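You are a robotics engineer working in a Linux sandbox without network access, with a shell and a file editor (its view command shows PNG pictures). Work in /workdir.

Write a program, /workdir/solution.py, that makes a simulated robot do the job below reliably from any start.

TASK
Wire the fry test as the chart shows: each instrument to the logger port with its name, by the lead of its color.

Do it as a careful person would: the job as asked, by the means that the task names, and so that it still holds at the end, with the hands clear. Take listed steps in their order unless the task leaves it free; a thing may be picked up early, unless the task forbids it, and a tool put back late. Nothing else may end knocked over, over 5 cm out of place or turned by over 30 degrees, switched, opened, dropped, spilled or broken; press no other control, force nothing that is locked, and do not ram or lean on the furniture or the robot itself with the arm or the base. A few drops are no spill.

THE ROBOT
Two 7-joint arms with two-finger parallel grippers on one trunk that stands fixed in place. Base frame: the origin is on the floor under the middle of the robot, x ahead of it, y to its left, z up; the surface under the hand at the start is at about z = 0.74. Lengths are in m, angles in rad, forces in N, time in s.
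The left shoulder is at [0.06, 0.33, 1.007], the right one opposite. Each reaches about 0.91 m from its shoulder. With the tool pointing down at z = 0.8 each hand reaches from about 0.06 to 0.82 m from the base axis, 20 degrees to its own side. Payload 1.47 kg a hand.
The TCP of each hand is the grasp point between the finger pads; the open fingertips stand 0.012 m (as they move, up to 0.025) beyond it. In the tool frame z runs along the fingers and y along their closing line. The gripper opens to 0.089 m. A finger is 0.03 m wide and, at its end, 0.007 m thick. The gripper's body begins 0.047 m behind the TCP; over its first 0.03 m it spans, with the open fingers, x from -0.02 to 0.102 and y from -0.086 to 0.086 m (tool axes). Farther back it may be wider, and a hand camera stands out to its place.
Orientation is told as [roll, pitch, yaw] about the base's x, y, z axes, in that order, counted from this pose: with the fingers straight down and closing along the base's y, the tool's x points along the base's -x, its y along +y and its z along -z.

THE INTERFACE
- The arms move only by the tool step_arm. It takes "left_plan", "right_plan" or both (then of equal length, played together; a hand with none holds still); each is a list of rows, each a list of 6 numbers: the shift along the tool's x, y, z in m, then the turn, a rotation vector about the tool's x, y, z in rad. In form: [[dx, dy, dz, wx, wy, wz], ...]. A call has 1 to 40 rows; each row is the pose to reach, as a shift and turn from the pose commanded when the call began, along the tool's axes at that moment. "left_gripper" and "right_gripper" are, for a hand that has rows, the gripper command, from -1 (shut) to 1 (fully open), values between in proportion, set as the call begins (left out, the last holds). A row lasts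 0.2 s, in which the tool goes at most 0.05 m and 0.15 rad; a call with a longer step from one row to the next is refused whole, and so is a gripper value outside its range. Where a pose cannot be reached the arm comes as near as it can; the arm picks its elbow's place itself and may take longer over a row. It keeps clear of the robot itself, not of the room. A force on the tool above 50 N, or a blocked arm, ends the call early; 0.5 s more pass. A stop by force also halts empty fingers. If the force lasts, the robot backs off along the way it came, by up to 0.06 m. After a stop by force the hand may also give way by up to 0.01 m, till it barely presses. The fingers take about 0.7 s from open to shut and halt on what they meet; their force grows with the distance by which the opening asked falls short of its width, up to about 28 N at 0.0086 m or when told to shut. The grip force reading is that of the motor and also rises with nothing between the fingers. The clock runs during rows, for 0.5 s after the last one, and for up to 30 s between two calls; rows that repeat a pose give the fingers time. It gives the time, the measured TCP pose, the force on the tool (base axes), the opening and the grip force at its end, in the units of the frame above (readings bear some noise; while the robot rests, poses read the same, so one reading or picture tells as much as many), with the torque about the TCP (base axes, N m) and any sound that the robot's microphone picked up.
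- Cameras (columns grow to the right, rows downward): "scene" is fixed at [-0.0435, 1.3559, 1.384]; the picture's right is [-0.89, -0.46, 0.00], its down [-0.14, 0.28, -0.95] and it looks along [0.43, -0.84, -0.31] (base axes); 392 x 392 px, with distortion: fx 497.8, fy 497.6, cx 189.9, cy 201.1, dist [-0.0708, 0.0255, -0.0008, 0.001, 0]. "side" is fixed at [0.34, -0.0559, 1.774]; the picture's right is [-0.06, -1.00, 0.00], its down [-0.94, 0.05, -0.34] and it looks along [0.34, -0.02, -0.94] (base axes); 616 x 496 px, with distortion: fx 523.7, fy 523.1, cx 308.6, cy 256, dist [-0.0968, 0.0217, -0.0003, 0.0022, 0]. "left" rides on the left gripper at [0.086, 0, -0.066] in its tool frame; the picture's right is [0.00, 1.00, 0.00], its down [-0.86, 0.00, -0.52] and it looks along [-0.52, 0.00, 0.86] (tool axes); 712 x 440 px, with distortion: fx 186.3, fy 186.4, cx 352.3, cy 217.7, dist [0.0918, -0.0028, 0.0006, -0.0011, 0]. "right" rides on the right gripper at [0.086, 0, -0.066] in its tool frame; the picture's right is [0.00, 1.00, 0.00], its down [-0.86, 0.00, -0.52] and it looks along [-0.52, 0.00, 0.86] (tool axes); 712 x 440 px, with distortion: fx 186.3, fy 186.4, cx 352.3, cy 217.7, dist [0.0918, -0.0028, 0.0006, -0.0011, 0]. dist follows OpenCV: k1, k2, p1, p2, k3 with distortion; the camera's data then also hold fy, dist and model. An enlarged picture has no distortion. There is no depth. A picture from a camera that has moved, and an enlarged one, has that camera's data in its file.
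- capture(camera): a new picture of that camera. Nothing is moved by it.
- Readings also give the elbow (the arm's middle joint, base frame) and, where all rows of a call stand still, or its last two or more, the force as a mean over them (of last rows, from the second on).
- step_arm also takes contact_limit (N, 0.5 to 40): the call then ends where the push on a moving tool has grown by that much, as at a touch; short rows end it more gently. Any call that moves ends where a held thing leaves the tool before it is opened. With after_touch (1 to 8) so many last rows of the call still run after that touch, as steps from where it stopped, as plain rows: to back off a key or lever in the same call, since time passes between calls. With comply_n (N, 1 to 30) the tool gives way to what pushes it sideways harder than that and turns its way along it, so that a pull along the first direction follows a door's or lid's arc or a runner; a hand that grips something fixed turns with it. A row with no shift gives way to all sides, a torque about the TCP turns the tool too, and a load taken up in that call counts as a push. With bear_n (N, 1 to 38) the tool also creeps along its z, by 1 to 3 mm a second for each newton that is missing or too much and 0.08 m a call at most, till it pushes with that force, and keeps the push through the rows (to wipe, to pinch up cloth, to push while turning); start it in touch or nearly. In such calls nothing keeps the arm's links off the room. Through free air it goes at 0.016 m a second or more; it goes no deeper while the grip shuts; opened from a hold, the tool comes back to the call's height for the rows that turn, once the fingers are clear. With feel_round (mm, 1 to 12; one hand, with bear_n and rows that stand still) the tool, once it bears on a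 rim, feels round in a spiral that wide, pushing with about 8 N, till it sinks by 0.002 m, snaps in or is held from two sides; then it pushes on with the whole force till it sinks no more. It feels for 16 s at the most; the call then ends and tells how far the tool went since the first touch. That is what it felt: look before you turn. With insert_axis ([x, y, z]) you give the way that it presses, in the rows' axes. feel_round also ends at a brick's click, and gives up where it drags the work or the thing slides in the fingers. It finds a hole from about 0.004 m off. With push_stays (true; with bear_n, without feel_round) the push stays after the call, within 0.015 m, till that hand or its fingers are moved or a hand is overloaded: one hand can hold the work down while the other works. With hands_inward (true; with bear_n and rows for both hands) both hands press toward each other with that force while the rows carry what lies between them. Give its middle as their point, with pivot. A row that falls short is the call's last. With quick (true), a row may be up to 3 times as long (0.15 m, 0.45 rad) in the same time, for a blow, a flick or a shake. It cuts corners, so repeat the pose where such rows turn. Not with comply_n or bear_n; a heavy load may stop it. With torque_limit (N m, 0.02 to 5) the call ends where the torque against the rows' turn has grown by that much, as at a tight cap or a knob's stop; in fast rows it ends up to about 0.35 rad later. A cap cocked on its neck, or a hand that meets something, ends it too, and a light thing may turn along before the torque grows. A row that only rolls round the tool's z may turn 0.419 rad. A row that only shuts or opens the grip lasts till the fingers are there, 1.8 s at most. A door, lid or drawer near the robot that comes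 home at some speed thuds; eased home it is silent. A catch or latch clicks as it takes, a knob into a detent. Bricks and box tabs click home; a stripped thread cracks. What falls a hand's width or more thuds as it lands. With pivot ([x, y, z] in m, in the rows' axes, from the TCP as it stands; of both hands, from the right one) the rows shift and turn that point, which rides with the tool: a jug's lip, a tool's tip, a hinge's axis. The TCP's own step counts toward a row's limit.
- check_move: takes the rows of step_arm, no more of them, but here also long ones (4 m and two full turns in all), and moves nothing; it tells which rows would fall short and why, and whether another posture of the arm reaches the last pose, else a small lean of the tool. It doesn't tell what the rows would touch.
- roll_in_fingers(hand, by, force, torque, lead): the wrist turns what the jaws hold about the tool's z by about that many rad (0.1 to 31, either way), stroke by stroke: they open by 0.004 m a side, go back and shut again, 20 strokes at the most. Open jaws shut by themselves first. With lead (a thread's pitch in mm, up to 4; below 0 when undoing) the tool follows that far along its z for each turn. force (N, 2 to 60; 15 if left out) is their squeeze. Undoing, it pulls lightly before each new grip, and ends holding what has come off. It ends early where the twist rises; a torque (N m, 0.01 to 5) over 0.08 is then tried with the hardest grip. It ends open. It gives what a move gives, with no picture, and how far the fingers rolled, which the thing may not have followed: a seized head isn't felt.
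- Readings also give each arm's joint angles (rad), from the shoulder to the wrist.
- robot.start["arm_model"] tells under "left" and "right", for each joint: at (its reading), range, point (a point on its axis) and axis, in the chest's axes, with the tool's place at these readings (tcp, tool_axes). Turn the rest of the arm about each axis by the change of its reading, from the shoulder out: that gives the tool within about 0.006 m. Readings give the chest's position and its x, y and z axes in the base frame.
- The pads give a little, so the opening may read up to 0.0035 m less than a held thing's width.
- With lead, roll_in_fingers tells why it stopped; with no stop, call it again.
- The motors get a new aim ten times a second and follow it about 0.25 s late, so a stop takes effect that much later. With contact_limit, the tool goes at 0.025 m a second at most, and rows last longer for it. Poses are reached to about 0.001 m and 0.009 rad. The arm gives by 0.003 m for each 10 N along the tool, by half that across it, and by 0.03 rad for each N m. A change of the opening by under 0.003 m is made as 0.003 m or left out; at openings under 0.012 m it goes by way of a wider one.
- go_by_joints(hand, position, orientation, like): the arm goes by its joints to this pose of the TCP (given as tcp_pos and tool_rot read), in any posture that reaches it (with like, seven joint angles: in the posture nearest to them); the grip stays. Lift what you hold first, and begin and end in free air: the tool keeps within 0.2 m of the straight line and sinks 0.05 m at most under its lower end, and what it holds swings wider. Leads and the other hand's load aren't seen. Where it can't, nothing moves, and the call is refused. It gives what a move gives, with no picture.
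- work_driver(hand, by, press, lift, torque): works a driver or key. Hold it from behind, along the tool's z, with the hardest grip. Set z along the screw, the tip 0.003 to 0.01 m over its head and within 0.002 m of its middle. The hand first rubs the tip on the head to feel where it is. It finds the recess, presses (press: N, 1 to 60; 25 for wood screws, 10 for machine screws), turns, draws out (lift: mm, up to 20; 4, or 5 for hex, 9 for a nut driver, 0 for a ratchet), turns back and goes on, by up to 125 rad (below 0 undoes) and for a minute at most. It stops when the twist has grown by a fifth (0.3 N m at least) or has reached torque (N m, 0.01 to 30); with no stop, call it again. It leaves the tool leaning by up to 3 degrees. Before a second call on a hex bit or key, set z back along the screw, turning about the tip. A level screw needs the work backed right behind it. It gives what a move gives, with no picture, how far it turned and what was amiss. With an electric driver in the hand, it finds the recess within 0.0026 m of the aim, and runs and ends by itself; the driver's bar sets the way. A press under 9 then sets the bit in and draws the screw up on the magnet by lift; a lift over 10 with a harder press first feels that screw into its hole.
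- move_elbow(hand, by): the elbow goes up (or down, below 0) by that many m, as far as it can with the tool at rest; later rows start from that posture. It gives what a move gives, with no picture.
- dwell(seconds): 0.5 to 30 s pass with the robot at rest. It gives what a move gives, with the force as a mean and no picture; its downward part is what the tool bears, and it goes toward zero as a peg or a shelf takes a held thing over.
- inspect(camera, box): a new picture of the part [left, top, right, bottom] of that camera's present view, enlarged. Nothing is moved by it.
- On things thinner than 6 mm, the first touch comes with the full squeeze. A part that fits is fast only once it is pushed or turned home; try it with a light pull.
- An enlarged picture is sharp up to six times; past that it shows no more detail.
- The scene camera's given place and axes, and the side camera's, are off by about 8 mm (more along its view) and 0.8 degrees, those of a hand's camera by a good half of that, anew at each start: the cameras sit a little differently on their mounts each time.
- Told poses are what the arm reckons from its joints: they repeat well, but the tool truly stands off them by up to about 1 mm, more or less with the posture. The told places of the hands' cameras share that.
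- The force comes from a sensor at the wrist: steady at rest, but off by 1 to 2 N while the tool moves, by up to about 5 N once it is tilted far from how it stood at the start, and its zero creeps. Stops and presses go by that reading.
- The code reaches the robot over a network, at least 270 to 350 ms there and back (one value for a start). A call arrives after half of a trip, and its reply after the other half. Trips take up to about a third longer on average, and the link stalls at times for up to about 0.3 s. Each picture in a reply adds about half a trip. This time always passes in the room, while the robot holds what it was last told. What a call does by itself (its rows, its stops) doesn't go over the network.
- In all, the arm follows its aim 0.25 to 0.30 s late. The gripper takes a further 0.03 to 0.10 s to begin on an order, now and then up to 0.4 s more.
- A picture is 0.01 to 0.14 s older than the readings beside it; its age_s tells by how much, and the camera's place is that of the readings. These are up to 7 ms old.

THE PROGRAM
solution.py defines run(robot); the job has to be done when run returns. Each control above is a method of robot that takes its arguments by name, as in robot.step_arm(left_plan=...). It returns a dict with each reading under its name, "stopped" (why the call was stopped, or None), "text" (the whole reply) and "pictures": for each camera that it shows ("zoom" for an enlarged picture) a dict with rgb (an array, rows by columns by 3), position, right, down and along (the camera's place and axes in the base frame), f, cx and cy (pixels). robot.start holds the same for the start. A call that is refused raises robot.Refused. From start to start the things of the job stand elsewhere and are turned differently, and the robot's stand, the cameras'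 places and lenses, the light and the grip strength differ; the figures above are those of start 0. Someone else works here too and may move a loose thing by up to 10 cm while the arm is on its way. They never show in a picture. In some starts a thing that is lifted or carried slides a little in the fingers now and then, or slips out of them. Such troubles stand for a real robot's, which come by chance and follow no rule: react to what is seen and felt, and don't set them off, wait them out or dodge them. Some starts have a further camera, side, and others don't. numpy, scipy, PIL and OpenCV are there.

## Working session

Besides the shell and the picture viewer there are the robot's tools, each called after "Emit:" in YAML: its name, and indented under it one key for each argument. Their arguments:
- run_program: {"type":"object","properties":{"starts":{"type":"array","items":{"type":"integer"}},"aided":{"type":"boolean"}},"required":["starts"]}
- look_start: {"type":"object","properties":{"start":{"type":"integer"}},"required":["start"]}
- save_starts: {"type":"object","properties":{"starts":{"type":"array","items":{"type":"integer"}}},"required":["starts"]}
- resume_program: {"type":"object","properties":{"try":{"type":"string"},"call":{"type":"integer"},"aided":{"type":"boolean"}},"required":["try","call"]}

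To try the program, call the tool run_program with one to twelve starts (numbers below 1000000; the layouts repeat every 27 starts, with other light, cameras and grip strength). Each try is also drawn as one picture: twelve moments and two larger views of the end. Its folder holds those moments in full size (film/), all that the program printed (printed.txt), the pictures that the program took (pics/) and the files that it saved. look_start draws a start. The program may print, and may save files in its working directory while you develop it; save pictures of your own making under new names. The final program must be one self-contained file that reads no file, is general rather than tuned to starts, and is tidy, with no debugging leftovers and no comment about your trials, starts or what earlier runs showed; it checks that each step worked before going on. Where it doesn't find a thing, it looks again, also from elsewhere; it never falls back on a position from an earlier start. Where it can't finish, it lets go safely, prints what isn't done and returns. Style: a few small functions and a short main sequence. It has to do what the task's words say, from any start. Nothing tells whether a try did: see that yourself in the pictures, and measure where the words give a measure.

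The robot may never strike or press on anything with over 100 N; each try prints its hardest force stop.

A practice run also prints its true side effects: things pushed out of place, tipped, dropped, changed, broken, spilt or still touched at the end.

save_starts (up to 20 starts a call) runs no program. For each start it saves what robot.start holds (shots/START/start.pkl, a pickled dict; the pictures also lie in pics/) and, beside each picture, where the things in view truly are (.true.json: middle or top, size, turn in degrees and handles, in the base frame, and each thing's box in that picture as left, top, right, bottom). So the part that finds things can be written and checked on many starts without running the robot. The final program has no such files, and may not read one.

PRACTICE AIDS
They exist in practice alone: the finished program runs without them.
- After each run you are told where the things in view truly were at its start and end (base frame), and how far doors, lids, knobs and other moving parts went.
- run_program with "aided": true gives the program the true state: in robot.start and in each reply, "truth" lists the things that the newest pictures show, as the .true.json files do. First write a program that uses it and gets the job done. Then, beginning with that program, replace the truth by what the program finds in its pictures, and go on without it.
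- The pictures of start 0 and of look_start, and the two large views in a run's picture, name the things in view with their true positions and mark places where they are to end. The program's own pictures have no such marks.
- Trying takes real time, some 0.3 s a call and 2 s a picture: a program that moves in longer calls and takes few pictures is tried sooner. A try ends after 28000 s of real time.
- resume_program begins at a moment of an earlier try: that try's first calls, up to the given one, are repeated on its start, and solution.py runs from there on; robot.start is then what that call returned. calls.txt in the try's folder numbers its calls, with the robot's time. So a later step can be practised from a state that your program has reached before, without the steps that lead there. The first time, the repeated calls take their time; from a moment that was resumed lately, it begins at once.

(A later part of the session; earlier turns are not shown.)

View /workdir/v/side0.png

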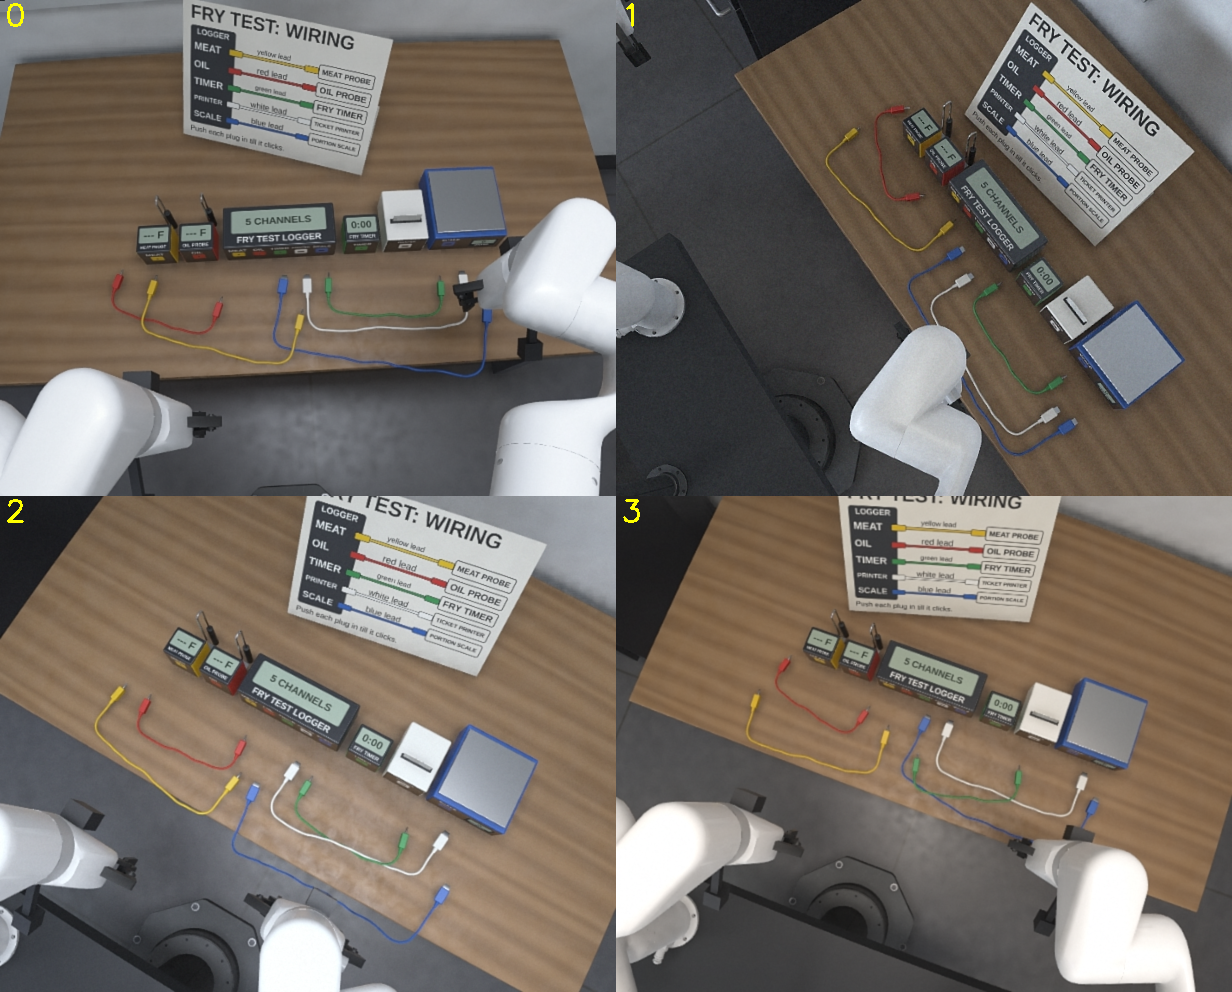

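View /workdir/v/side1.png

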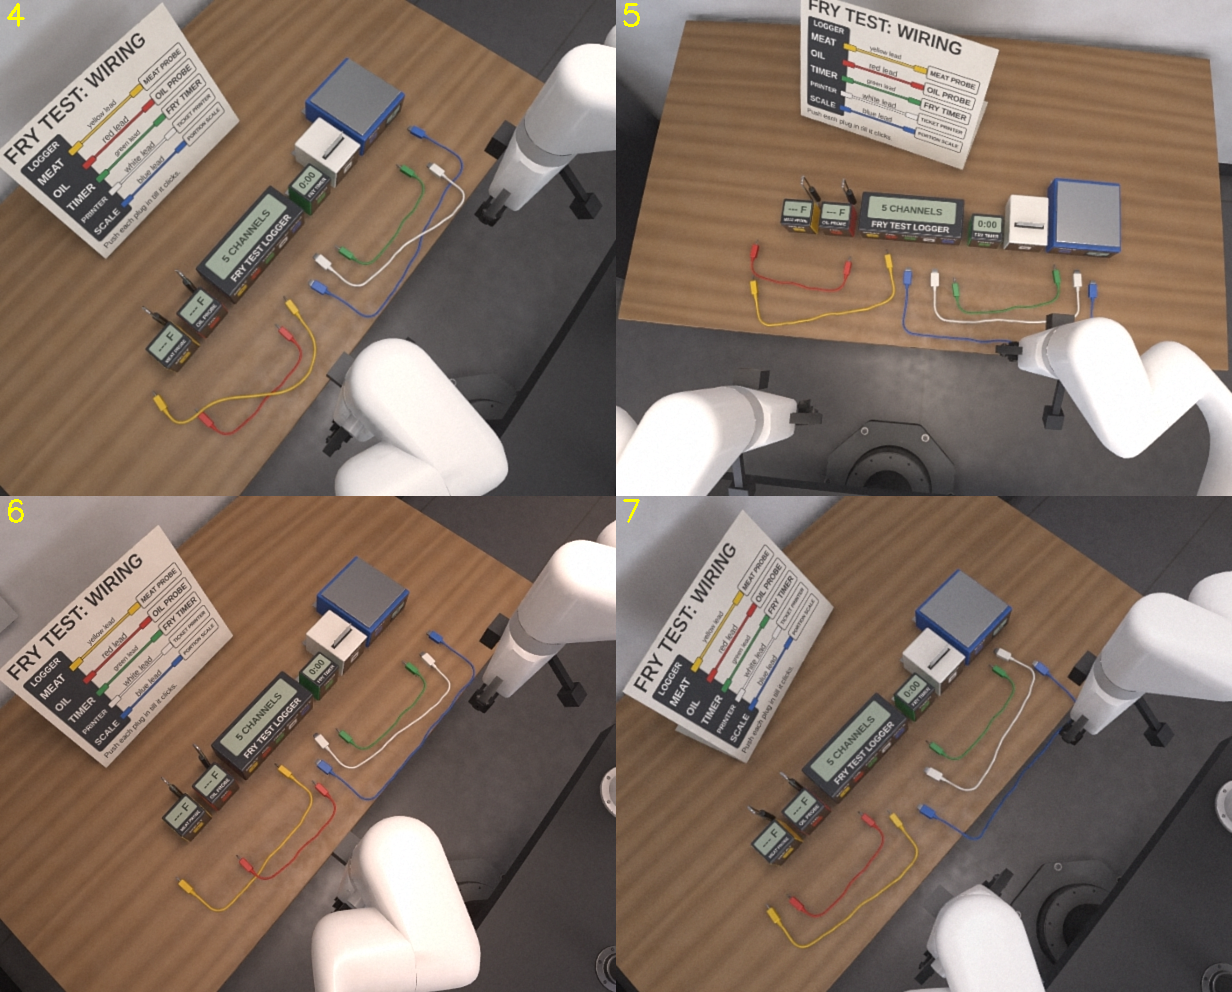

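View /workdir/v/side2.png

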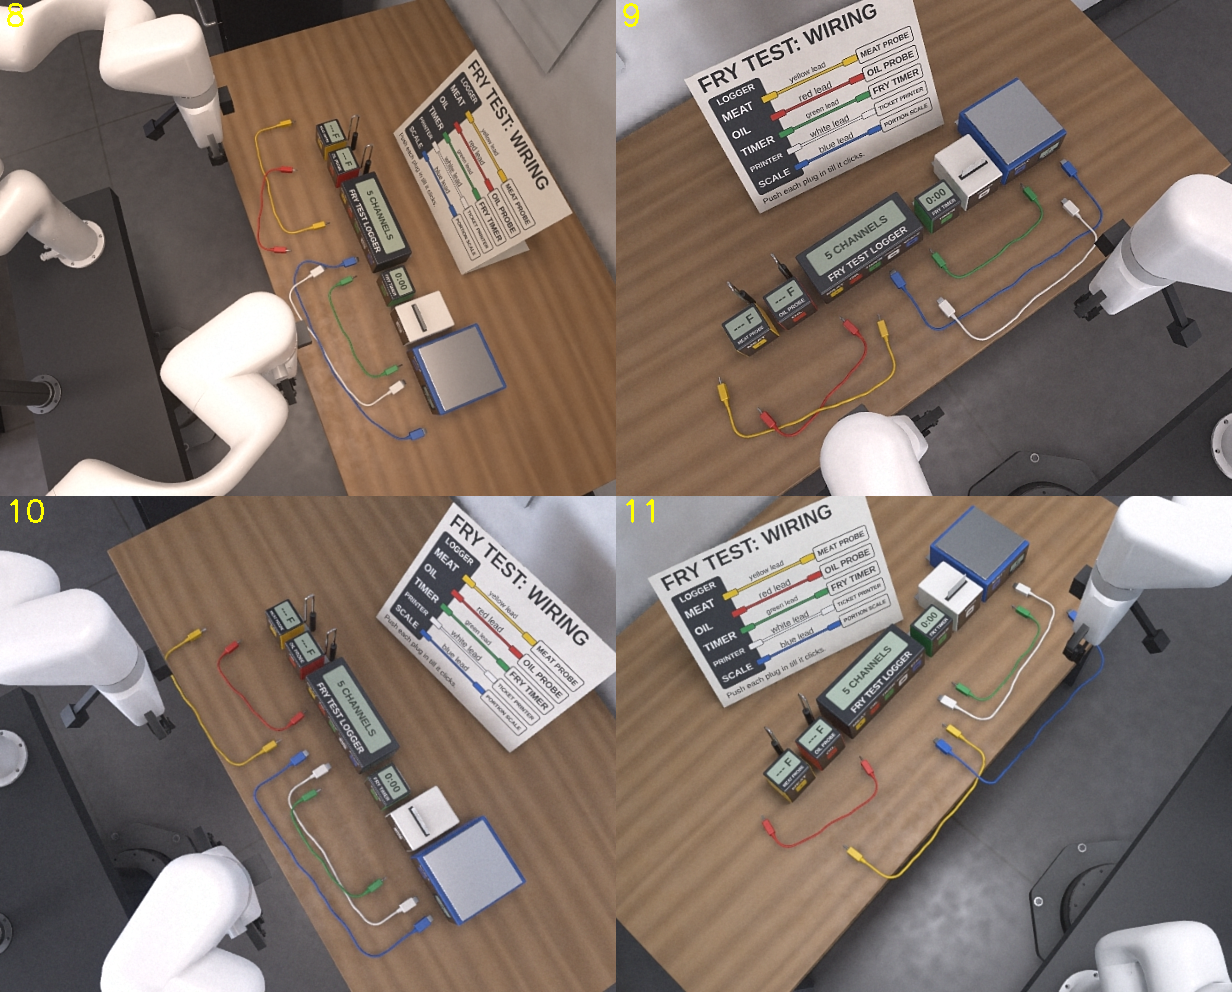

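```bash
cd /workdir; python3 -c "
import json,glob
for s in range(27):
    T={}
    for c in ['side','left','right','scene']:
        for t in json.load(open(f'shots/{s}/pics/000_{c}.true.json'))['things']:
            if 'plug' in t['name'] or 'lead' not in t['name']: T[(t['name'],tuple(t['centre']))]=t
    print(s,' '.join(f\"{k[0][0]}({k[1][0]:.2f},{k[1][1]:.2f},{k[1][2]:.3f},{t['yaw']+90:.0f},{t['tilt']})\" for k,t in sorted(T.items())))
"
python3 -c "
import cv2,numpy as np
a=[cv2.imread(f'/workdir/v/side{k}.png') for k in (3,4,5,6)]
im=np.vstack([np.hstack(a[:2]),np.hstack(a[2:])])
cv2.imwrite('/workdir/v/a.png',cv2.resize(im,None,fx=.7,fy=.7,interpolation=cv2.INTER_AREA))
"
```

```text
0 b(0.57,-0.44,0.745,-12,90) b(0.65,-0.03,0.745,-12,90) g(0.63,-0.35,0.746,-5,90) g(0.65,-0.12,0.746,-5,90) r(0.61,0.10,0.746,-19,90) r(0.68,0.31,0.746,-19,90) w(0.64,-0.40,0.745,-2,90) w(0.65,-0.08,0.745,-2,90) y(0.58,-0.06,0.747,-16,89) y(0.67,0.23,0.747,-16,89)
1 b(0.62,-0.36,0.745,-4,90) b(0.65,0.06,0.745,-4,90) g(0.65,-0.28,0.746,-2,90) g(0.66,-0.05,0.746,-2,90) r(0.65,0.21,0.746,-26,90) r(0.74,0.41,0.746,-26,90) w(0.60,-0.32,0.745,-4,90) w(0.63,0.00,0.745,-4,90) y(0.62,0.42,0.746,8,90) y(0.67,0.12,0.746,8,90)
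2 b(0.56,0.01,0.747,6,90) b(0.57,-0.40,0.747,-5,90) g(0.62,-0.07,0.746,-3,90) g(0.62,-0.29,0.747,10,87) r(0.61,0.30,0.746,5,90) r(0.63,0.08,0.746,5,90) w(0.64,-0.03,0.745,-5,90) w(0.66,-0.35,0.745,-8,90) y(0.56,0.06,0.746,-8,90) y(0.61,0.36,0.746,-8,90)
3 b(0.62,-0.46,0.745,-6,90) b(0.67,-0.05,0.745,-6,90) g(0.58,-0.06,0.747,11,88) g(0.63,-0.28,0.747,13,87) r(0.64,0.09,0.746,-13,90) r(0.69,0.30,0.746,-13,90) w(0.66,-0.42,0.745,-1,90) w(0.67,-0.10,0.745,-1,90) y(0.58,0.33,0.746,5,90) y(0.61,0.02,0.746,5,90)
4 b(0.61,0.05,0.745,7,90) b(0.65,-0.36,0.745,6,90) g(0.61,-0.04,0.746,2,90) g(0.62,-0.27,0.746,2,90) r(0.60,0.16,0.746,-4,90) r(0.62,0.38,0.746,-4,90) w(0.57,-0.31,0.746,-4,89) w(0.63,0.00,0.745,-3,90) y(0.63,0.12,0.746,-15,90) y(0.70,0.41,0.746,-15,90)
5 b(0.63,-0.03,0.745,1,90) b(0.64,-0.45,0.745,1,90) g(0.62,-0.14,0.746,12,90) g(0.67,-0.36,0.746,12,90) r(0.64,0.11,0.746,-6,90) r(0.67,0.33,0.746,-6,90) w(0.63,-0.09,0.745,4,90) w(0.66,-0.41,0.745,4,90) y(0.58,0.31,0.746,16,90) y(0.67,0.01,0.746,16,90)
6 b(0.61,0.05,0.745,0,90) b(0.61,-0.37,0.745,0,90) g(0.61,-0.26,0.746,-3,90) g(0.62,-0.03,0.746,-3,90) r(0.58,0.09,0.746,-4,90) r(0.60,0.31,0.747,-4,88) w(0.59,-0.31,0.745,-11,90) w(0.65,0.01,0.745,-11,90) y(0.66,0.42,0.746,1,90) y(0.67,0.11,0.746,1,90)
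7 b(0.56,0.12,0.747,9,90) b(0.58,-0.29,0.747,-2,90) g(0.64,0.00,0.746,3,90) g(0.66,-0.23,0.746,3,90) r(0.64,0.43,0.746,2,90) r(0.65,0.21,0.746,2,90) w(0.61,0.05,0.745,12,90) w(0.67,-0.27,0.745,12,90) y(0.60,0.18,0.746,-10,90) y(0.66,0.48,0.746,-10,90)
8 b(0.67,-0.36,0.745,-1,90) b(0.67,0.05,0.745,-1,90) g(0.65,0.01,0.746,5,90) g(0.67,-0.22,0.746,5,90) r(0.53,0.14,0.746,-23,90) r(0.62,0.34,0.747,-23,87) w(0.59,0.06,0.746,13,89) w(0.66,-0.26,0.745,13,90) y(0.64,0.17,0.746,-4,90) y(0.66,0.48,0.746,-4,90)
9 b(0.67,-0.42,0.745,-1,90) b(0.68,-0.00,0.745,-1,90) g(0.67,-0.09,0.746,2,90) g(0.67,-0.32,0.746,2,90) r(0.60,0.33,0.747,10,89) r(0.66,0.12,0.746,11,90) w(0.58,-0.05,0.746,4,89) w(0.60,-0.37,0.746,4,89) y(0.62,0.07,0.746,-17,90) y(0.69,0.37,0.746,-14,90)
10 b(0.62,0.00,0.745,6,90) b(0.67,-0.41,0.745,6,90) g(0.61,-0.08,0.747,0,87) g(0.63,-0.30,0.747,6,88) r(0.62,0.29,0.746,11,90) r(0.67,0.08,0.746,11,90) w(0.65,-0.04,0.745,2,90) w(0.66,-0.37,0.745,2,90) y(0.57,0.36,0.746,4,90) y(0.59,0.05,0.746,4,90)
11 b(0.54,-0.29,0.746,-14,90) b(0.57,0.13,0.748,-2,90) g(0.62,0.01,0.746,5,90) g(0.64,-0.23,0.746,5,90) r(0.66,0.26,0.746,-16,90) r(0.72,0.47,0.746,-16,90) w(0.62,0.05,0.745,9,90) w(0.67,-0.27,0.745,9,90) y(0.56,0.40,0.746,4,90) y(0.58,0.09,0.746,3,90)
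12 b(0.53,-0.40,0.746,-15,90) b(0.63,0.00,0.745,-13,90) g(0.62,-0.08,0.746,12,90) g(0.66,-0.30,0.746,12,90) r(0.65,0.09,0.746,-11,90) r(0.65,0.32,0.747,-5,89) w(0.64,-0.36,0.745,0,90) w(0.64,-0.04,0.745,0,90) y(0.62,0.06,0.746,-20,90) y(0.74,0.35,0.746,-21,90)
13 b(0.57,-0.43,0.748,-6,90) b(0.57,-0.02,0.748,8,90) g(0.64,-0.36,0.746,-3,90) g(0.65,-0.13,0.746,-3,90) r(0.65,0.29,0.746,4,90) r(0.66,0.07,0.746,4,90) w(0.59,-0.40,0.745,-5,90) w(0.62,-0.08,0.745,-5,90) y(0.64,0.02,0.746,-8,90) y(0.69,0.33,0.746,-9,90)
14 b(0.59,0.07,0.745,5,90) b(0.62,-0.35,0.745,5,90) g(0.64,-0.27,0.746,-4,90) g(0.65,-0.04,0.746,-4,90) r(0.67,0.43,0.746,2,90) r(0.67,0.21,0.746,2,90) w(0.63,-0.31,0.745,-1,90) w(0.64,0.01,0.745,-1,90) y(0.59,0.43,0.746,10,90) y(0.65,0.12,0.746,10,90)
15 b(0.63,0.01,0.745,5,90) b(0.66,-0.40,0.745,5,90) g(0.66,-0.31,0.746,0,90) g(0.66,-0.08,0.746,0,90) r(0.65,0.08,0.746,-2,90) r(0.66,0.30,0.746,-2,90) w(0.62,-0.04,0.745,8,90) w(0.67,-0.35,0.745,8,90) y(0.63,0.05,0.746,-1,90) y(0.64,0.36,0.746,-1,90)
16 b(0.66,-0.45,0.745,-2,90) b(0.67,-0.03,0.745,0,90) g(0.60,-0.13,0.746,7,90) g(0.62,-0.35,0.746,7,90) r(0.60,0.06,0.746,-19,90) r(0.67,0.27,0.746,-19,90) w(0.58,-0.40,0.746,-14,89) w(0.67,-0.09,0.745,-12,90) y(0.62,0.02,0.746,-6,90) y(0.65,0.33,0.746,-6,90)
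17 b(0.60,-0.41,0.745,-6,90) b(0.64,0.01,0.745,-6,90) g(0.64,-0.31,0.746,-5,90) g(0.66,-0.09,0.746,-5,90) r(0.60,0.30,0.746,17,90) r(0.67,0.09,0.746,17,90) w(0.63,-0.05,0.745,2,90) w(0.64,-0.37,0.745,2,90) y(0.57,0.07,0.746,-11,90) y(0.63,0.37,0.746,-11,90)
18 b(0.64,-0.43,0.745,0,90) b(0.66,-0.01,0.745,2,90) g(0.65,-0.08,0.746,5,90) g(0.67,-0.31,0.746,5,90) r(0.57,0.05,0.746,-22,90) r(0.66,0.24,0.746,-30,90) w(0.59,-0.04,0.746,10,89) w(0.64,-0.36,0.745,10,90) y(0.66,0.05,0.746,-3,90) y(0.68,0.36,0.746,2,90)
19 b(0.55,0.02,0.745,11,90) b(0.63,-0.39,0.745,11,90) g(0.63,-0.08,0.746,8,90) g(0.66,-0.31,0.746,8,90) r(0.66,0.16,0.746,-14,90) r(0.72,0.38,0.746,-14,90) w(0.61,-0.03,0.745,1,90) w(0.61,-0.35,0.745,1,90) y(0.55,0.35,0.746,18,90) y(0.65,0.06,0.746,18,90)
20 b(0.59,0.06,0.745,3,90) b(0.61,-0.36,0.745,3,90) g(0.64,-0.27,0.746,-5,90) g(0.66,-0.04,0.746,-5,90) r(0.66,0.17,0.746,-3,90) r(0.67,0.39,0.746,-3,90) w(0.64,0.00,0.745,1,90) w(0.64,-0.32,0.745,1,90) y(0.63,0.12,0.746,0,90) y(0.63,0.43,0.746,0,90)
21 b(0.60,0.01,0.745,6,90) b(0.65,-0.41,0.745,7,90) g(0.65,-0.10,0.746,2,90) g(0.65,-0.33,0.746,2,90) r(0.67,0.12,0.746,0,90) r(0.67,0.34,0.746,0,90) w(0.61,-0.37,0.745,-4,90) w(0.63,-0.05,0.745,-4,90) y(0.65,0.08,0.746,-10,90) y(0.71,0.38,0.746,-10,90)
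22 b(0.61,-0.46,0.745,-1,90) b(0.62,-0.04,0.745,-1,90) g(0.66,-0.38,0.746,0,90) g(0.66,-0.15,0.746,0,90) r(0.63,0.08,0.746,-8,90) r(0.66,0.30,0.746,-8,90) w(0.61,-0.10,0.745,2,90) w(0.62,-0.42,0.745,2,90) y(0.55,0.31,0.746,10,90) y(0.60,0.01,0.746,10,90)
23 b(0.58,-0.51,0.745,-5,90) b(0.62,-0.10,0.745,-5,90) g(0.61,-0.41,0.746,-10,90) g(0.65,-0.18,0.746,-10,90) r(0.66,0.03,0.746,-12,90) r(0.71,0.25,0.746,-12,90) w(0.60,-0.46,0.745,-11,90) w(0.66,-0.14,0.745,-11,90) y(0.61,-0.04,0.746,0,90) y(0.61,0.27,0.746,0,90)
24 b(0.56,-0.04,0.747,10,90) b(0.59,-0.45,0.746,-1,90) g(0.60,-0.35,0.746,-9,90) g(0.64,-0.13,0.746,-9,90) r(0.60,0.11,0.746,-24,90) r(0.69,0.32,0.746,-24,90) w(0.63,-0.41,0.745,-2,90) w(0.64,-0.08,0.745,-3,90) y(0.54,0.31,0.746,16,90) y(0.63,0.01,0.746,16,90)
25 b(0.62,-0.39,0.745,-1,90) b(0.63,0.03,0.745,-1,90) g(0.59,-0.01,0.746,17,90) g(0.65,-0.25,0.746,0,90) r(0.65,0.16,0.746,-10,90) r(0.69,0.38,0.746,-10,90) w(0.59,-0.35,0.745,-11,90) w(0.66,-0.04,0.745,-11,90) y(0.60,0.37,0.746,9,90) y(0.65,0.07,0.746,9,90)
26 b(0.59,-0.05,0.745,5,90) b(0.63,-0.46,0.745,5,90) g(0.61,-0.14,0.747,1,87) g(0.64,-0.37,0.746,4,90) r(0.67,0.08,0.746,-16,90) r(0.73,0.29,0.746,-16,90) w(0.63,-0.41,0.745,-8,90) w(0.67,-0.09,0.745,-7,90) y(0.58,0.30,0.746,11,90) y(0.64,-0.00,0.746,11,90)
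```

View /workdir/v/a.png

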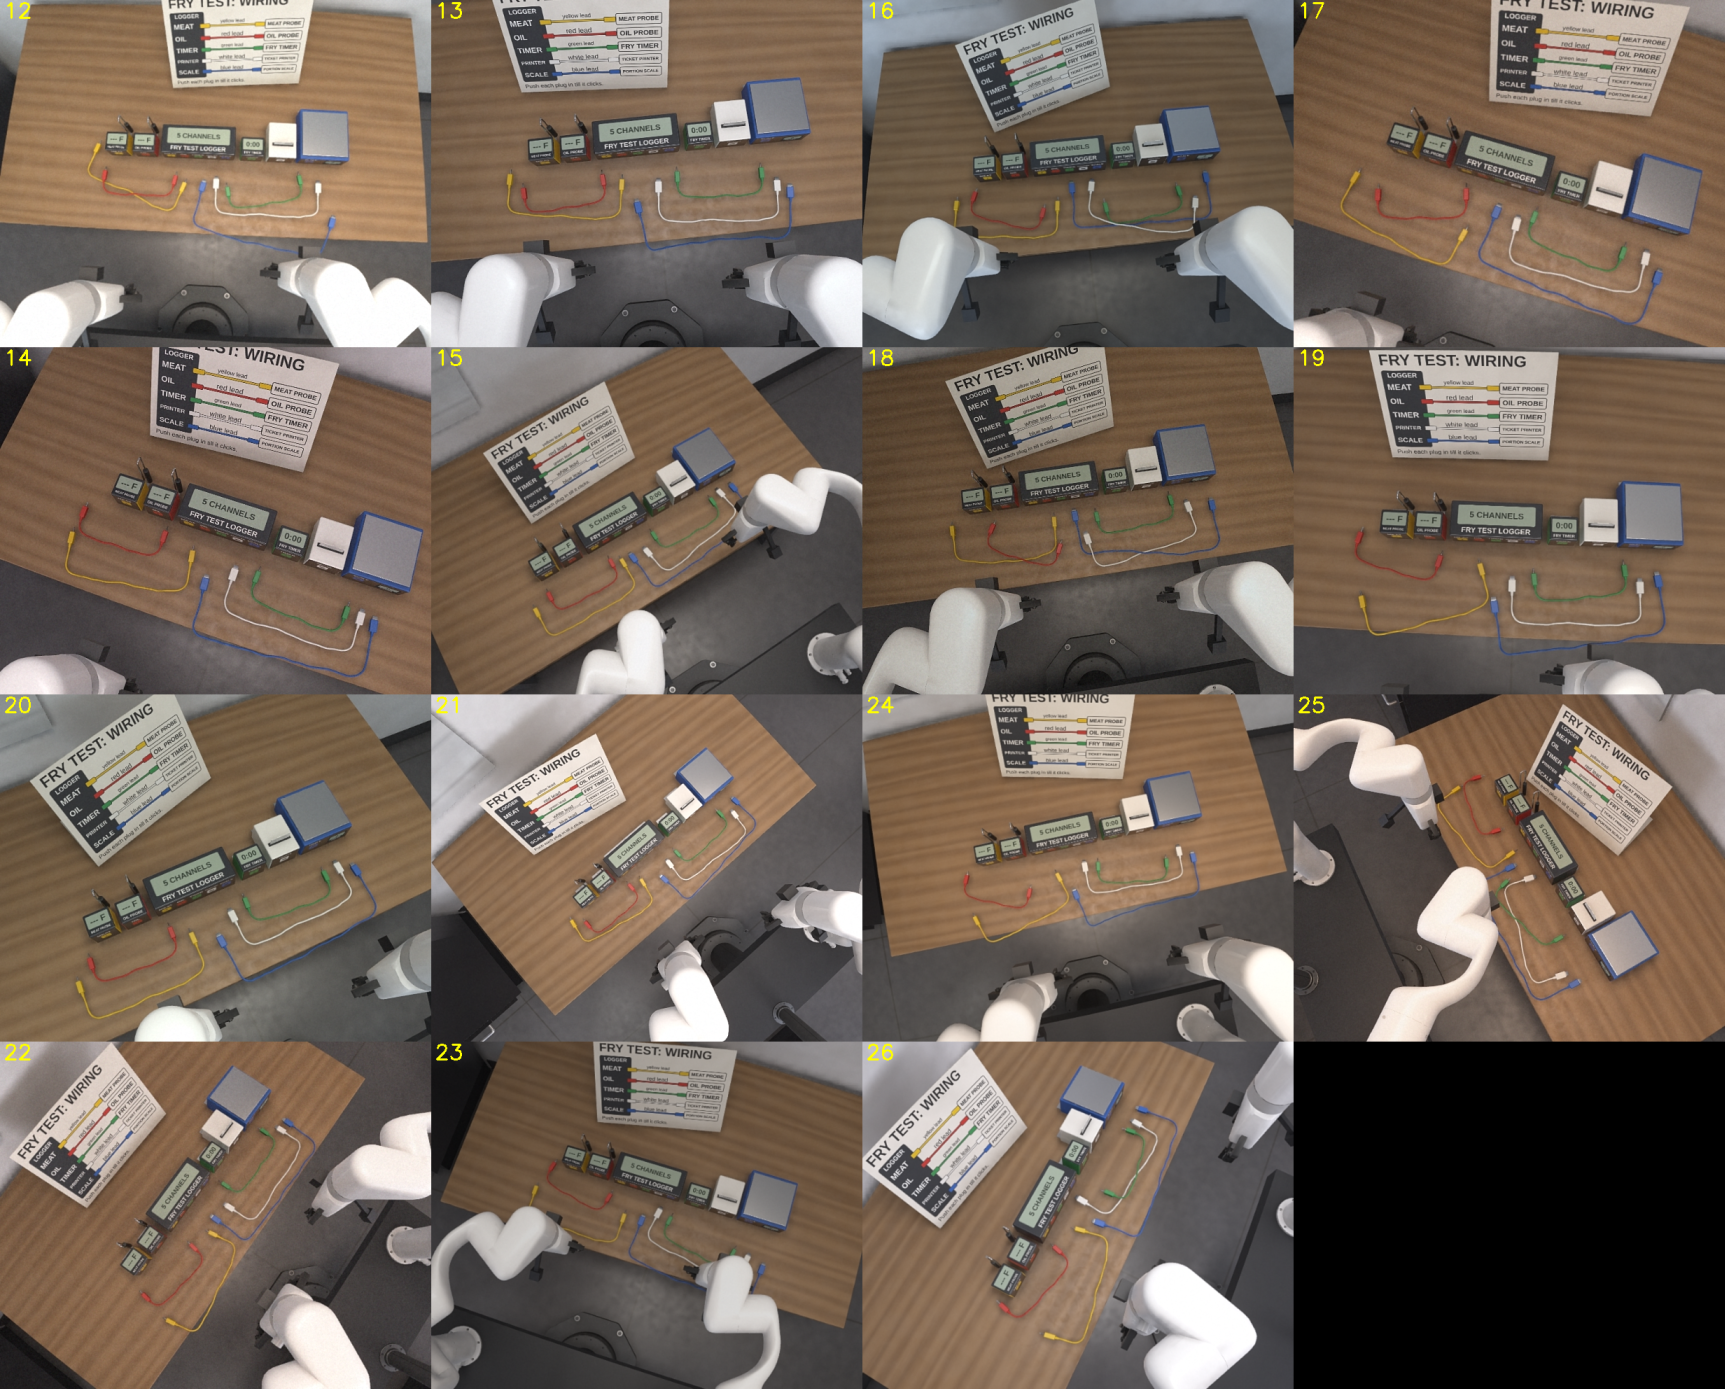

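```bash
cd /workdir; cat > lib0.py <<'EOF'
import numpy as np, pickle, time
from scipy.spatial.transform import Rotation as Rot
R0=np.diag([-1.,1.,-1.])
def rot(roll=0,pitch=0,yaw=0): return Rot.from_euler('xyz',[roll,pitch,yaw]).as_matrix()@R0
class Hand:
    def __init__(s,robot,name):
        s.robot,s.name=robot,name; s.last=robot.start; s.sync()
    def pose(s):
        return np.array(s.last[s.name+'_tcp_pos']),rot(*s.last[s.name+'_tool_rot'])
    def sync(s): s.p,s.R=s.pose()
    def go(s,p,R=None,grip=None,step=.04,hold=0,**kw):
        R=s.R if R is None else R; p=np.array(p,float)
        d=s.R.T@(p-s.p); w=Rot.from_matrix(s.R.T@R).as_rotvec()
        n=max(1,int(np.ceil(max(np.linalg.norm(d)/step,np.linalg.norm(w)/.13))))
        rows=[list(np.r_[d,w]*k/n) for k in range(1,n+1)]
        rows+=[rows[-1]]*hold
        if grip is not None: kw[s.name+'_gripper']=grip
        s.last=s.robot.step_arm(**{s.name+'_plan':rows},**kw)
        s.p,s.R=p,R
        if s.last['stopped']: print('STOP',s.last['stopped']); s.sync()
        return s.last
EOF
cat lib0.py > solution.py; cat >> solution.py <<'EOF'
def run(robot):
    L,Rr=Hand(robot,'left'),Hand(robot,'right')
    out={}
    t=time.time()
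    r=L.go([.66,.06,.83],rot(0,0,0)); print(r['text']); print(list(r['pictures']), time.time()-t)
    out['a']=robot.capture(camera='left'); print(out['a']['text'], time.time()-t)
    out['b']=robot.inspect(camera='left',box=[200,120,500,300]); print(out['b']['text'], time.time()-t)
    print({k:(v if k!='rgb' else v.shape) for k,v in out['b']['pictures']['zoom'].items()})
    r=L.go([.66,.06,.80],rot(0,-.5,0)); print(r['text'])
    out['c']=robot.inspect(camera='left',box=[200,120,500,300])
    out['d']=robot.inspect(camera='left',box=[300,170,400,250])
    print({k:(v if k!='rgb' else v.shape) for k,v in out['d']['pictures']['zoom'].items()})
    r=L.go([.66,.22,.80],rot(0,-.5,0)); print(r['text'])
    out['e']=robot.inspect(camera='left',box=[200,120,500,300])
    r=Rr.go([.66,-.25,.80],rot(0,-.5,0)); print(r['text'])
    out['f']=robot.inspect(camera='right',box=[200,120,500,300])
    out['g']=robot.capture(camera='right')
    pickle.dump(out,open('out.pkl','wb'))
EOF
```

```text
(no output)
```

Emit:
run_program:
  starts: [0]
  aided: true

```text
start 0: the program ran to its end; ended at 14 s after 11 calls; force stops 0; side effects: none; picture: runs/003_start0/film.png
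truly, at the start (base frame, m): yellow lead middle [0.542, 0.11, 0.744]; yellow plug middle [0.665, 0.235, 0.747], turned -106.0 degrees; yellow plug middle [0.577, -0.062, 0.747], turned -106.0 degrees; red lead middle [0.596, 0.222, 0.743]; red plug middle [0.682, 0.309, 0.746], turned -109.0 degrees; red plug middle [0.612, 0.101, 0.746], turned -109.0 degrees; green lead middle [0.588, -0.235, 0.743]; green plug middle [0.651, -0.125, 0.746], turned -95.0 degrees; green plug middle [0.631, -0.354, 0.746], turned -95.0 degrees; white lead middle [0.566, -0.24, 0.743]; white plug middle [0.65, -0.081, 0.745], turned -92.0 degrees; white plug middle [0.641, -0.403, 0.745], turned -92.0 degrees; blue lead middle [0.506, -0.214, 0.741]; blue plug middle [0.652, -0.031, 0.745], turned -102.0 degrees; blue plug middle [0.568, -0.441, 0.745], turned -102.0 degrees
truly, at the end (base frame, m): yellow lead middle [0.542, 0.11, 0.744]; yellow plug middle [0.665, 0.235, 0.747], turned -106.0 degrees; yellow plug middle [0.577, -0.062, 0.747], turned -106.0 degrees; red lead middle [0.596, 0.222, 0.743]; red plug middle [0.682, 0.309, 0.746], turned -109.0 degrees; red plug middle [0.612, 0.101, 0.746], turned -109.0 degrees; green lead middle [0.588, -0.235, 0.743]; green plug middle [0.651, -0.125, 0.746], turned -95.0 degrees; green plug middle [0.631, -0.354, 0.746], turned -95.0 degrees; white lead middle [0.566, -0.24, 0.743]; white plug middle [0.65, -0.081, 0.745], turned -92.0 degrees; white plug middle [0.641, -0.403, 0.745], turned -92.0 degrees; blue lead middle [0.506, -0.214, 0.741]; blue plug middle [0.652, -0.031, 0.745], turned -102.0 degrees; blue plug middle [0.568, -0.441, 0.745], turned -102.0 degrees; wiring chart middle [1.058, -0.047, 0.873], turned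 -108.0 degrees
rque: [0.01, 0.0, 0.0]
left_finger_gap: 0.0888
left_grip_force: 0.0
left_joint angles: [0.925, 0.702, -0.499, 1.859, 0.185, 0.227, -2.714]
left_elbow: [0.2149, 0.1661, 1.201]
right_tcp_pos: [0.5347, -0.3622, 1.0093]
right_tool_rot: [0.0, -0.002, 0.002]
right_contact_force: [-0.1, -0.2, -0.2]
right_wrist_torque: [0.02, -0.02, -0.01]
right_finger_gap: 0.0888
right_grip_force: 0.0
right_joint angles: [-1.738, -0.429, 1.461, 1.906, 0.443, 1.311, 2.73]
right_elbow: [0.131, -0.2229, 1.276]
left joints allow a turn about the tool's z of: [1.222, -6.283]
chest position: [-0.0, 0.0001, 1.007]
chest axes: [[1.0, 0.0, 0.0], [0.0, 1.0, 0.0], [0.0, 0.0, 1.0]]
{'position': array([0.5521, 0.06  , 0.8185]), 'right': array([-0.0022,  1.    ,  0.0024]), 'down': array([ 0.5079, -0.0009,  0.8614]), 'along': array([ 0.8614,  0.0031, -0.5079]), 'f': 1036.3, 'cx': 368.2, 'cy': 263.5, 'age_s': 0.071, 'rgb': (443, 712, 3)}
time: 9.7
left_tcp_pos: [0.66, 0.2204, 0.8002]
left_tool_rot: [-0.004, -0.503, 0.0]
left_contact_force: [-0.2, -0.3, -0.3]
left_wrist_torque: [0.02, -0.06, 0.0]
left_finger_gap: 0.0888
left_grip_force: 0.0
left_joint angles: [0.346, 0.508, -0.182, 2.108, -0.218, 0.04, -2.719]
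left_elbow: [0.2402, 0.275, 1.2381]
right_tcp_pos: [0.5349, -0.3617, 1.0093]
right_tool_rot: [0.0, -0.002, 0.002]
right_contact_force: [0.0, 0.1, -0.1]
right_wrist_torque: [-0.01, 0.0, -0.01]
right_finger_gap: 0.0888
right_grip_force: 0.2
right_joint angles: [-1.738, -0.429, 1.461, 1.906, 0.443, 1.311, 2.73]
right_elbow: [0.131, -0.2229, 1.276]
left joints allow a turn about the tool's z of: [1.047, -6.283]
chest position: [-0.0, 0.0001, 1.007]
chest axes: [[1.0, 0.0001, 0.0], [-0.0001, 1.0, 0.0], [0.0, 0.0, 1.0]]
time: 12.6
left_tcp_pos: [0.6601, 0.2201, 0.8001]
left_tool_rot: [-0.004, -0.503, 0.0]
left_contact_force: [0.3, 0.0, -0.2]
left_wrist_torque: [0.02, 0.02, 0.0]
left_finger_gap: 0.0888
left_grip_force: 0.0
left_joint angles: [0.349, 0.51, -0.183, 2.107, -0.216, 0.04, -2.717]
left_elbow: [0.2402, 0.275, 1.2381]
right_tcp_pos: [0.6597, -0.2494, 0.7997]
right_tool_rot: [0.0, -0.499, 0.0]
right_contact_force: [-0.1, 0.0, -0.1]
right_wrist_torque: [0.0, -0.04, 0.01]
right_finger_gap: 0.0888
right_grip_force: 0.0
right_joint angles: [-2.147, -0.735, 2.316, 2.004, 1.292, 0.319, 2.386]
right_elbow: [0.2138, -0.1641, 1.2001]
right joints allow a turn about the tool's z of: [0.698, -6.283]
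chest position: [-0.0, 0.0002, 1.007]
chest axes: [[1.0, 0.0, 0.0], [0.0, 1.0, 0.0], [0.0, 0.0, 1.0]]
```

```bash
cd /workdir; ls runs runs/003_start0 runs/003_start0/*/; cat runs/003_start0/calls.txt; grep -v -E "^(left_|right_|chest)" runs/003_start0/printed.txt; python3 -c "
import pickle,cv2,numpy as np
o=pickle.load(open('runs/003_start0/out.pkl','rb'))
ims=[]
for k,r in o.items():
    for c,p in r['pictures'].items():
        print(k,c,p['rgb'].shape); ims.append(cv2.resize(p['rgb'][:,:,::-1],(712,440)))
ims.append(ims[0]*0)
cv2.imwrite('v/a.png',np.vstack([np.hstack(ims[i:i+2]) for i in range(0,8,2)]))
print(o['a'].keys())
print(o['d']['truth'])
"
```

```text
runs:
003_start0

runs/003_start0:
calls.txt
film
film.png
out.pkl
pics
printed.txt
solution.py

runs/003_start0/film/:
00_0s.png
01_0s.png
02_7s.png
03_7s.png
04_7s.png
05_7s.png
06_13s.png
07_13s.png
08_13s.png
09_13s.png
10_14s.png
11_14s.png

runs/003_start0/pics/:
000_left.json
000_left.png
000_right.json
000_right.png
000_scene.json
000_scene.png
000_side.json
000_side.png
002_left.json
002_left.png
003_zoom.json
003_zoom.png
006_zoom.json
006_zoom.png
007_zoom.json
007_zoom.png
009_zoom.json
009_zoom.png
012_zoom.json
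012_zoom.png
013_right.json
013_right.png
1 3.5 s step_arm
2 3.8 s capture
3 4.3 s inspect
4 6.8 s step_arm
5 7.2 s inspect
6 7.6 s inspect
7 9.7 s step_arm
8 10.0 s inspect
9 12.6 s step_arm
10 12.9 s inspect
11 13.4 s capture
time: 3.5
left joints allow a turn about the tool's z of: [0.175, -6.283]
[] 2.9951982498168945
taken 5.784151554107666
2.50 times; it has an f, cx and cy of its own 6.97754168510437
{'position': array([0.5732, 0.0601, 0.898 ]), 'right': array([1.e-04, 1.e+00, 8.e-04]), 'down': array([ 8.56e-01, -5.00e-04,  5.17e-01]), 'along': array([ 5.17e-01,  7.00e-04, -8.56e-01]), 'f': 465.6, 'cx': 360.1, 'cy': 239.5, 'age_s': 0.064, 'rgb': (443, 712, 3)}
time: 6.8
left joints allow a turn about the tool's z of: [1.222, -6.283]
{'position': array([0.5521, 0.06  , 0.8185]), 'right': array([-0.0022,  1.    ,  0.0024]), 'down': array([ 0.5079, -0.0009,  0.8614]), 'along': array([ 0.8614,  0.0031, -0.5079]), 'f': 1036.3, 'cx': 368.2, 'cy': 263.5, 'age_s': 0.071, 'rgb': (443, 712, 3)}
time: 9.7
left joints allow a turn about the tool's z of: [1.047, -6.283]
time: 12.6
right joints allow a turn about the tool's z of: [0.698, -6.283]
a left (440, 712, 3)
b zoom (443, 712, 3)
c zoom (443, 712, 3)
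d zoom (443, 712, 3)
e zoom (443, 712, 3)
f zoom (443, 712, 3)
g right (440, 712, 3)
dict_keys(['stopped', 'text', 'taken', 'truth', 'pictures'])
[{'name': 'yellow lead', 'centre': [0.542, 0.11, 0.744], 'corners': [[0.581, 0.251, 0.745], [0.5, -0.029, 0.745], [0.554, -0.055, 0.747], [0.641, 0.243, 0.747]], 'top_z': 0.747}, {'name': 'yellow plug', 'centre': [0.665, 0.235, 0.747], 'size': [0.013, 0.013, 0.054], 'yaw': -106.0, 'tilt': 89, 'foot_top_z': [0.74, 0.754]}, {'name': 'yellow plug', 'centre': [0.577, -0.062, 0.747], 'size': [0.013, 0.013, 0.054], 'yaw': -106.0, 'tilt': 89, 'foot_top_z': [0.74, 0.754]}, {'name': 'red lead', 'centre': [0.596, 0.222, 0.743], 'corners': [[0.635, 0.318, 0.743], [0.57, 0.122, 0.743], [0.588, 0.109, 0.746], [0.658, 0.317, 0.746]], 'top_z': 0.746}, {'name': 'red plug', 'centre': [0.682, 0.309, 0.746], 'size': [0.013, 0.013, 0.054], 'yaw': -109.0, 'tilt': 90, 'foot_top_z': [0.74, 0.753]}, {'name': 'red plug', 'centre': [0.612, 0.101, 0.746], 'size': [0.013, 0.013, 0.054], 'yaw': -109.0, 'tilt': 90, 'foot_top_z': [0.74, 0.753]}, {'name': 'green lead', 'centre': [0.588, -0.235, 0.743], 'corners': [[0.604, -0.127, 0.743], [0.582, -0.34, 0.743], [0.606, -0.352, 0.746], [0.626, -0.122, 0.746]], 'top_z': 0.746}, {'name': 'green plug', 'centre': [0.651, -0.125, 0.746], 'size': [0.013, 0.013, 0.054], 'yaw': -95.0, 'tilt': 90, 'foot_top_z': [0.74, 0.753]}, {'name': 'green plug', 'centre': [0.631, -0.354, 0.746], 'size': [0.013, 0.013, 0.054], 'yaw': -95.0, 'tilt': 90, 'foot_top_z': [0.74, 0.753]}, {'name': 'white lead', 'centre': [0.566, -0.24, 0.743], 'corners': [[0.568, -0.089, 0.743], [0.563, -0.394, 0.743], [0.618, -0.402, 0.745], [0.628, -0.08, 0.745]], 'top_z': 0.745}, {'name': 'white plug', 'centre': [0.65, -0.081, 0.745], 'size': [0.018, 0.011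, 0.049], 'yaw': -92.0, 'tilt': 90, 'foot_top_z': [0.74, 0.751]}, {'name': 'white plug', 'centre': [0.641, -0.403, 0.745], 'size': [0.018, 0.011, 0.049], 'yaw': -92.0, 'tilt': 90, 'foot_top_z': [0.74, 0.751]}, {'name': 'blue lead', 'centre': [0.506, -0.214, 0.741], 'corners': [[0.54, -0.012, 0.743], [0.458, -0.408, 0.74], [0.546, -0.436, 0.745], [0.63, -0.027, 0.746]], 'top_z': 0.746}, {'name': 'blue plug', 'centre': [0.652, -0.031, 0.745], 'size': [0.018, 0.011, 0.049], 'yaw': -102.0, 'tilt': 90, 'foot_top_z': [0.74, 0.751]}, {'name': 'blue plug', 'centre': [0.568, -0.441, 0.745], 'size': [0.018, 0.011, 0.049], 'yaw': -102.0, 'tilt': 90, 'foot_top_z': [0.74, 0.751]}, {'name': 'wiring chart', 'centre': [1.058, -0.047, 0.873], 'size': [0.42, 0.193, 0.265], 'yaw': -108.0, 'tilt': 0, 'foot_top_z': [0.74, 1.005]}]
```

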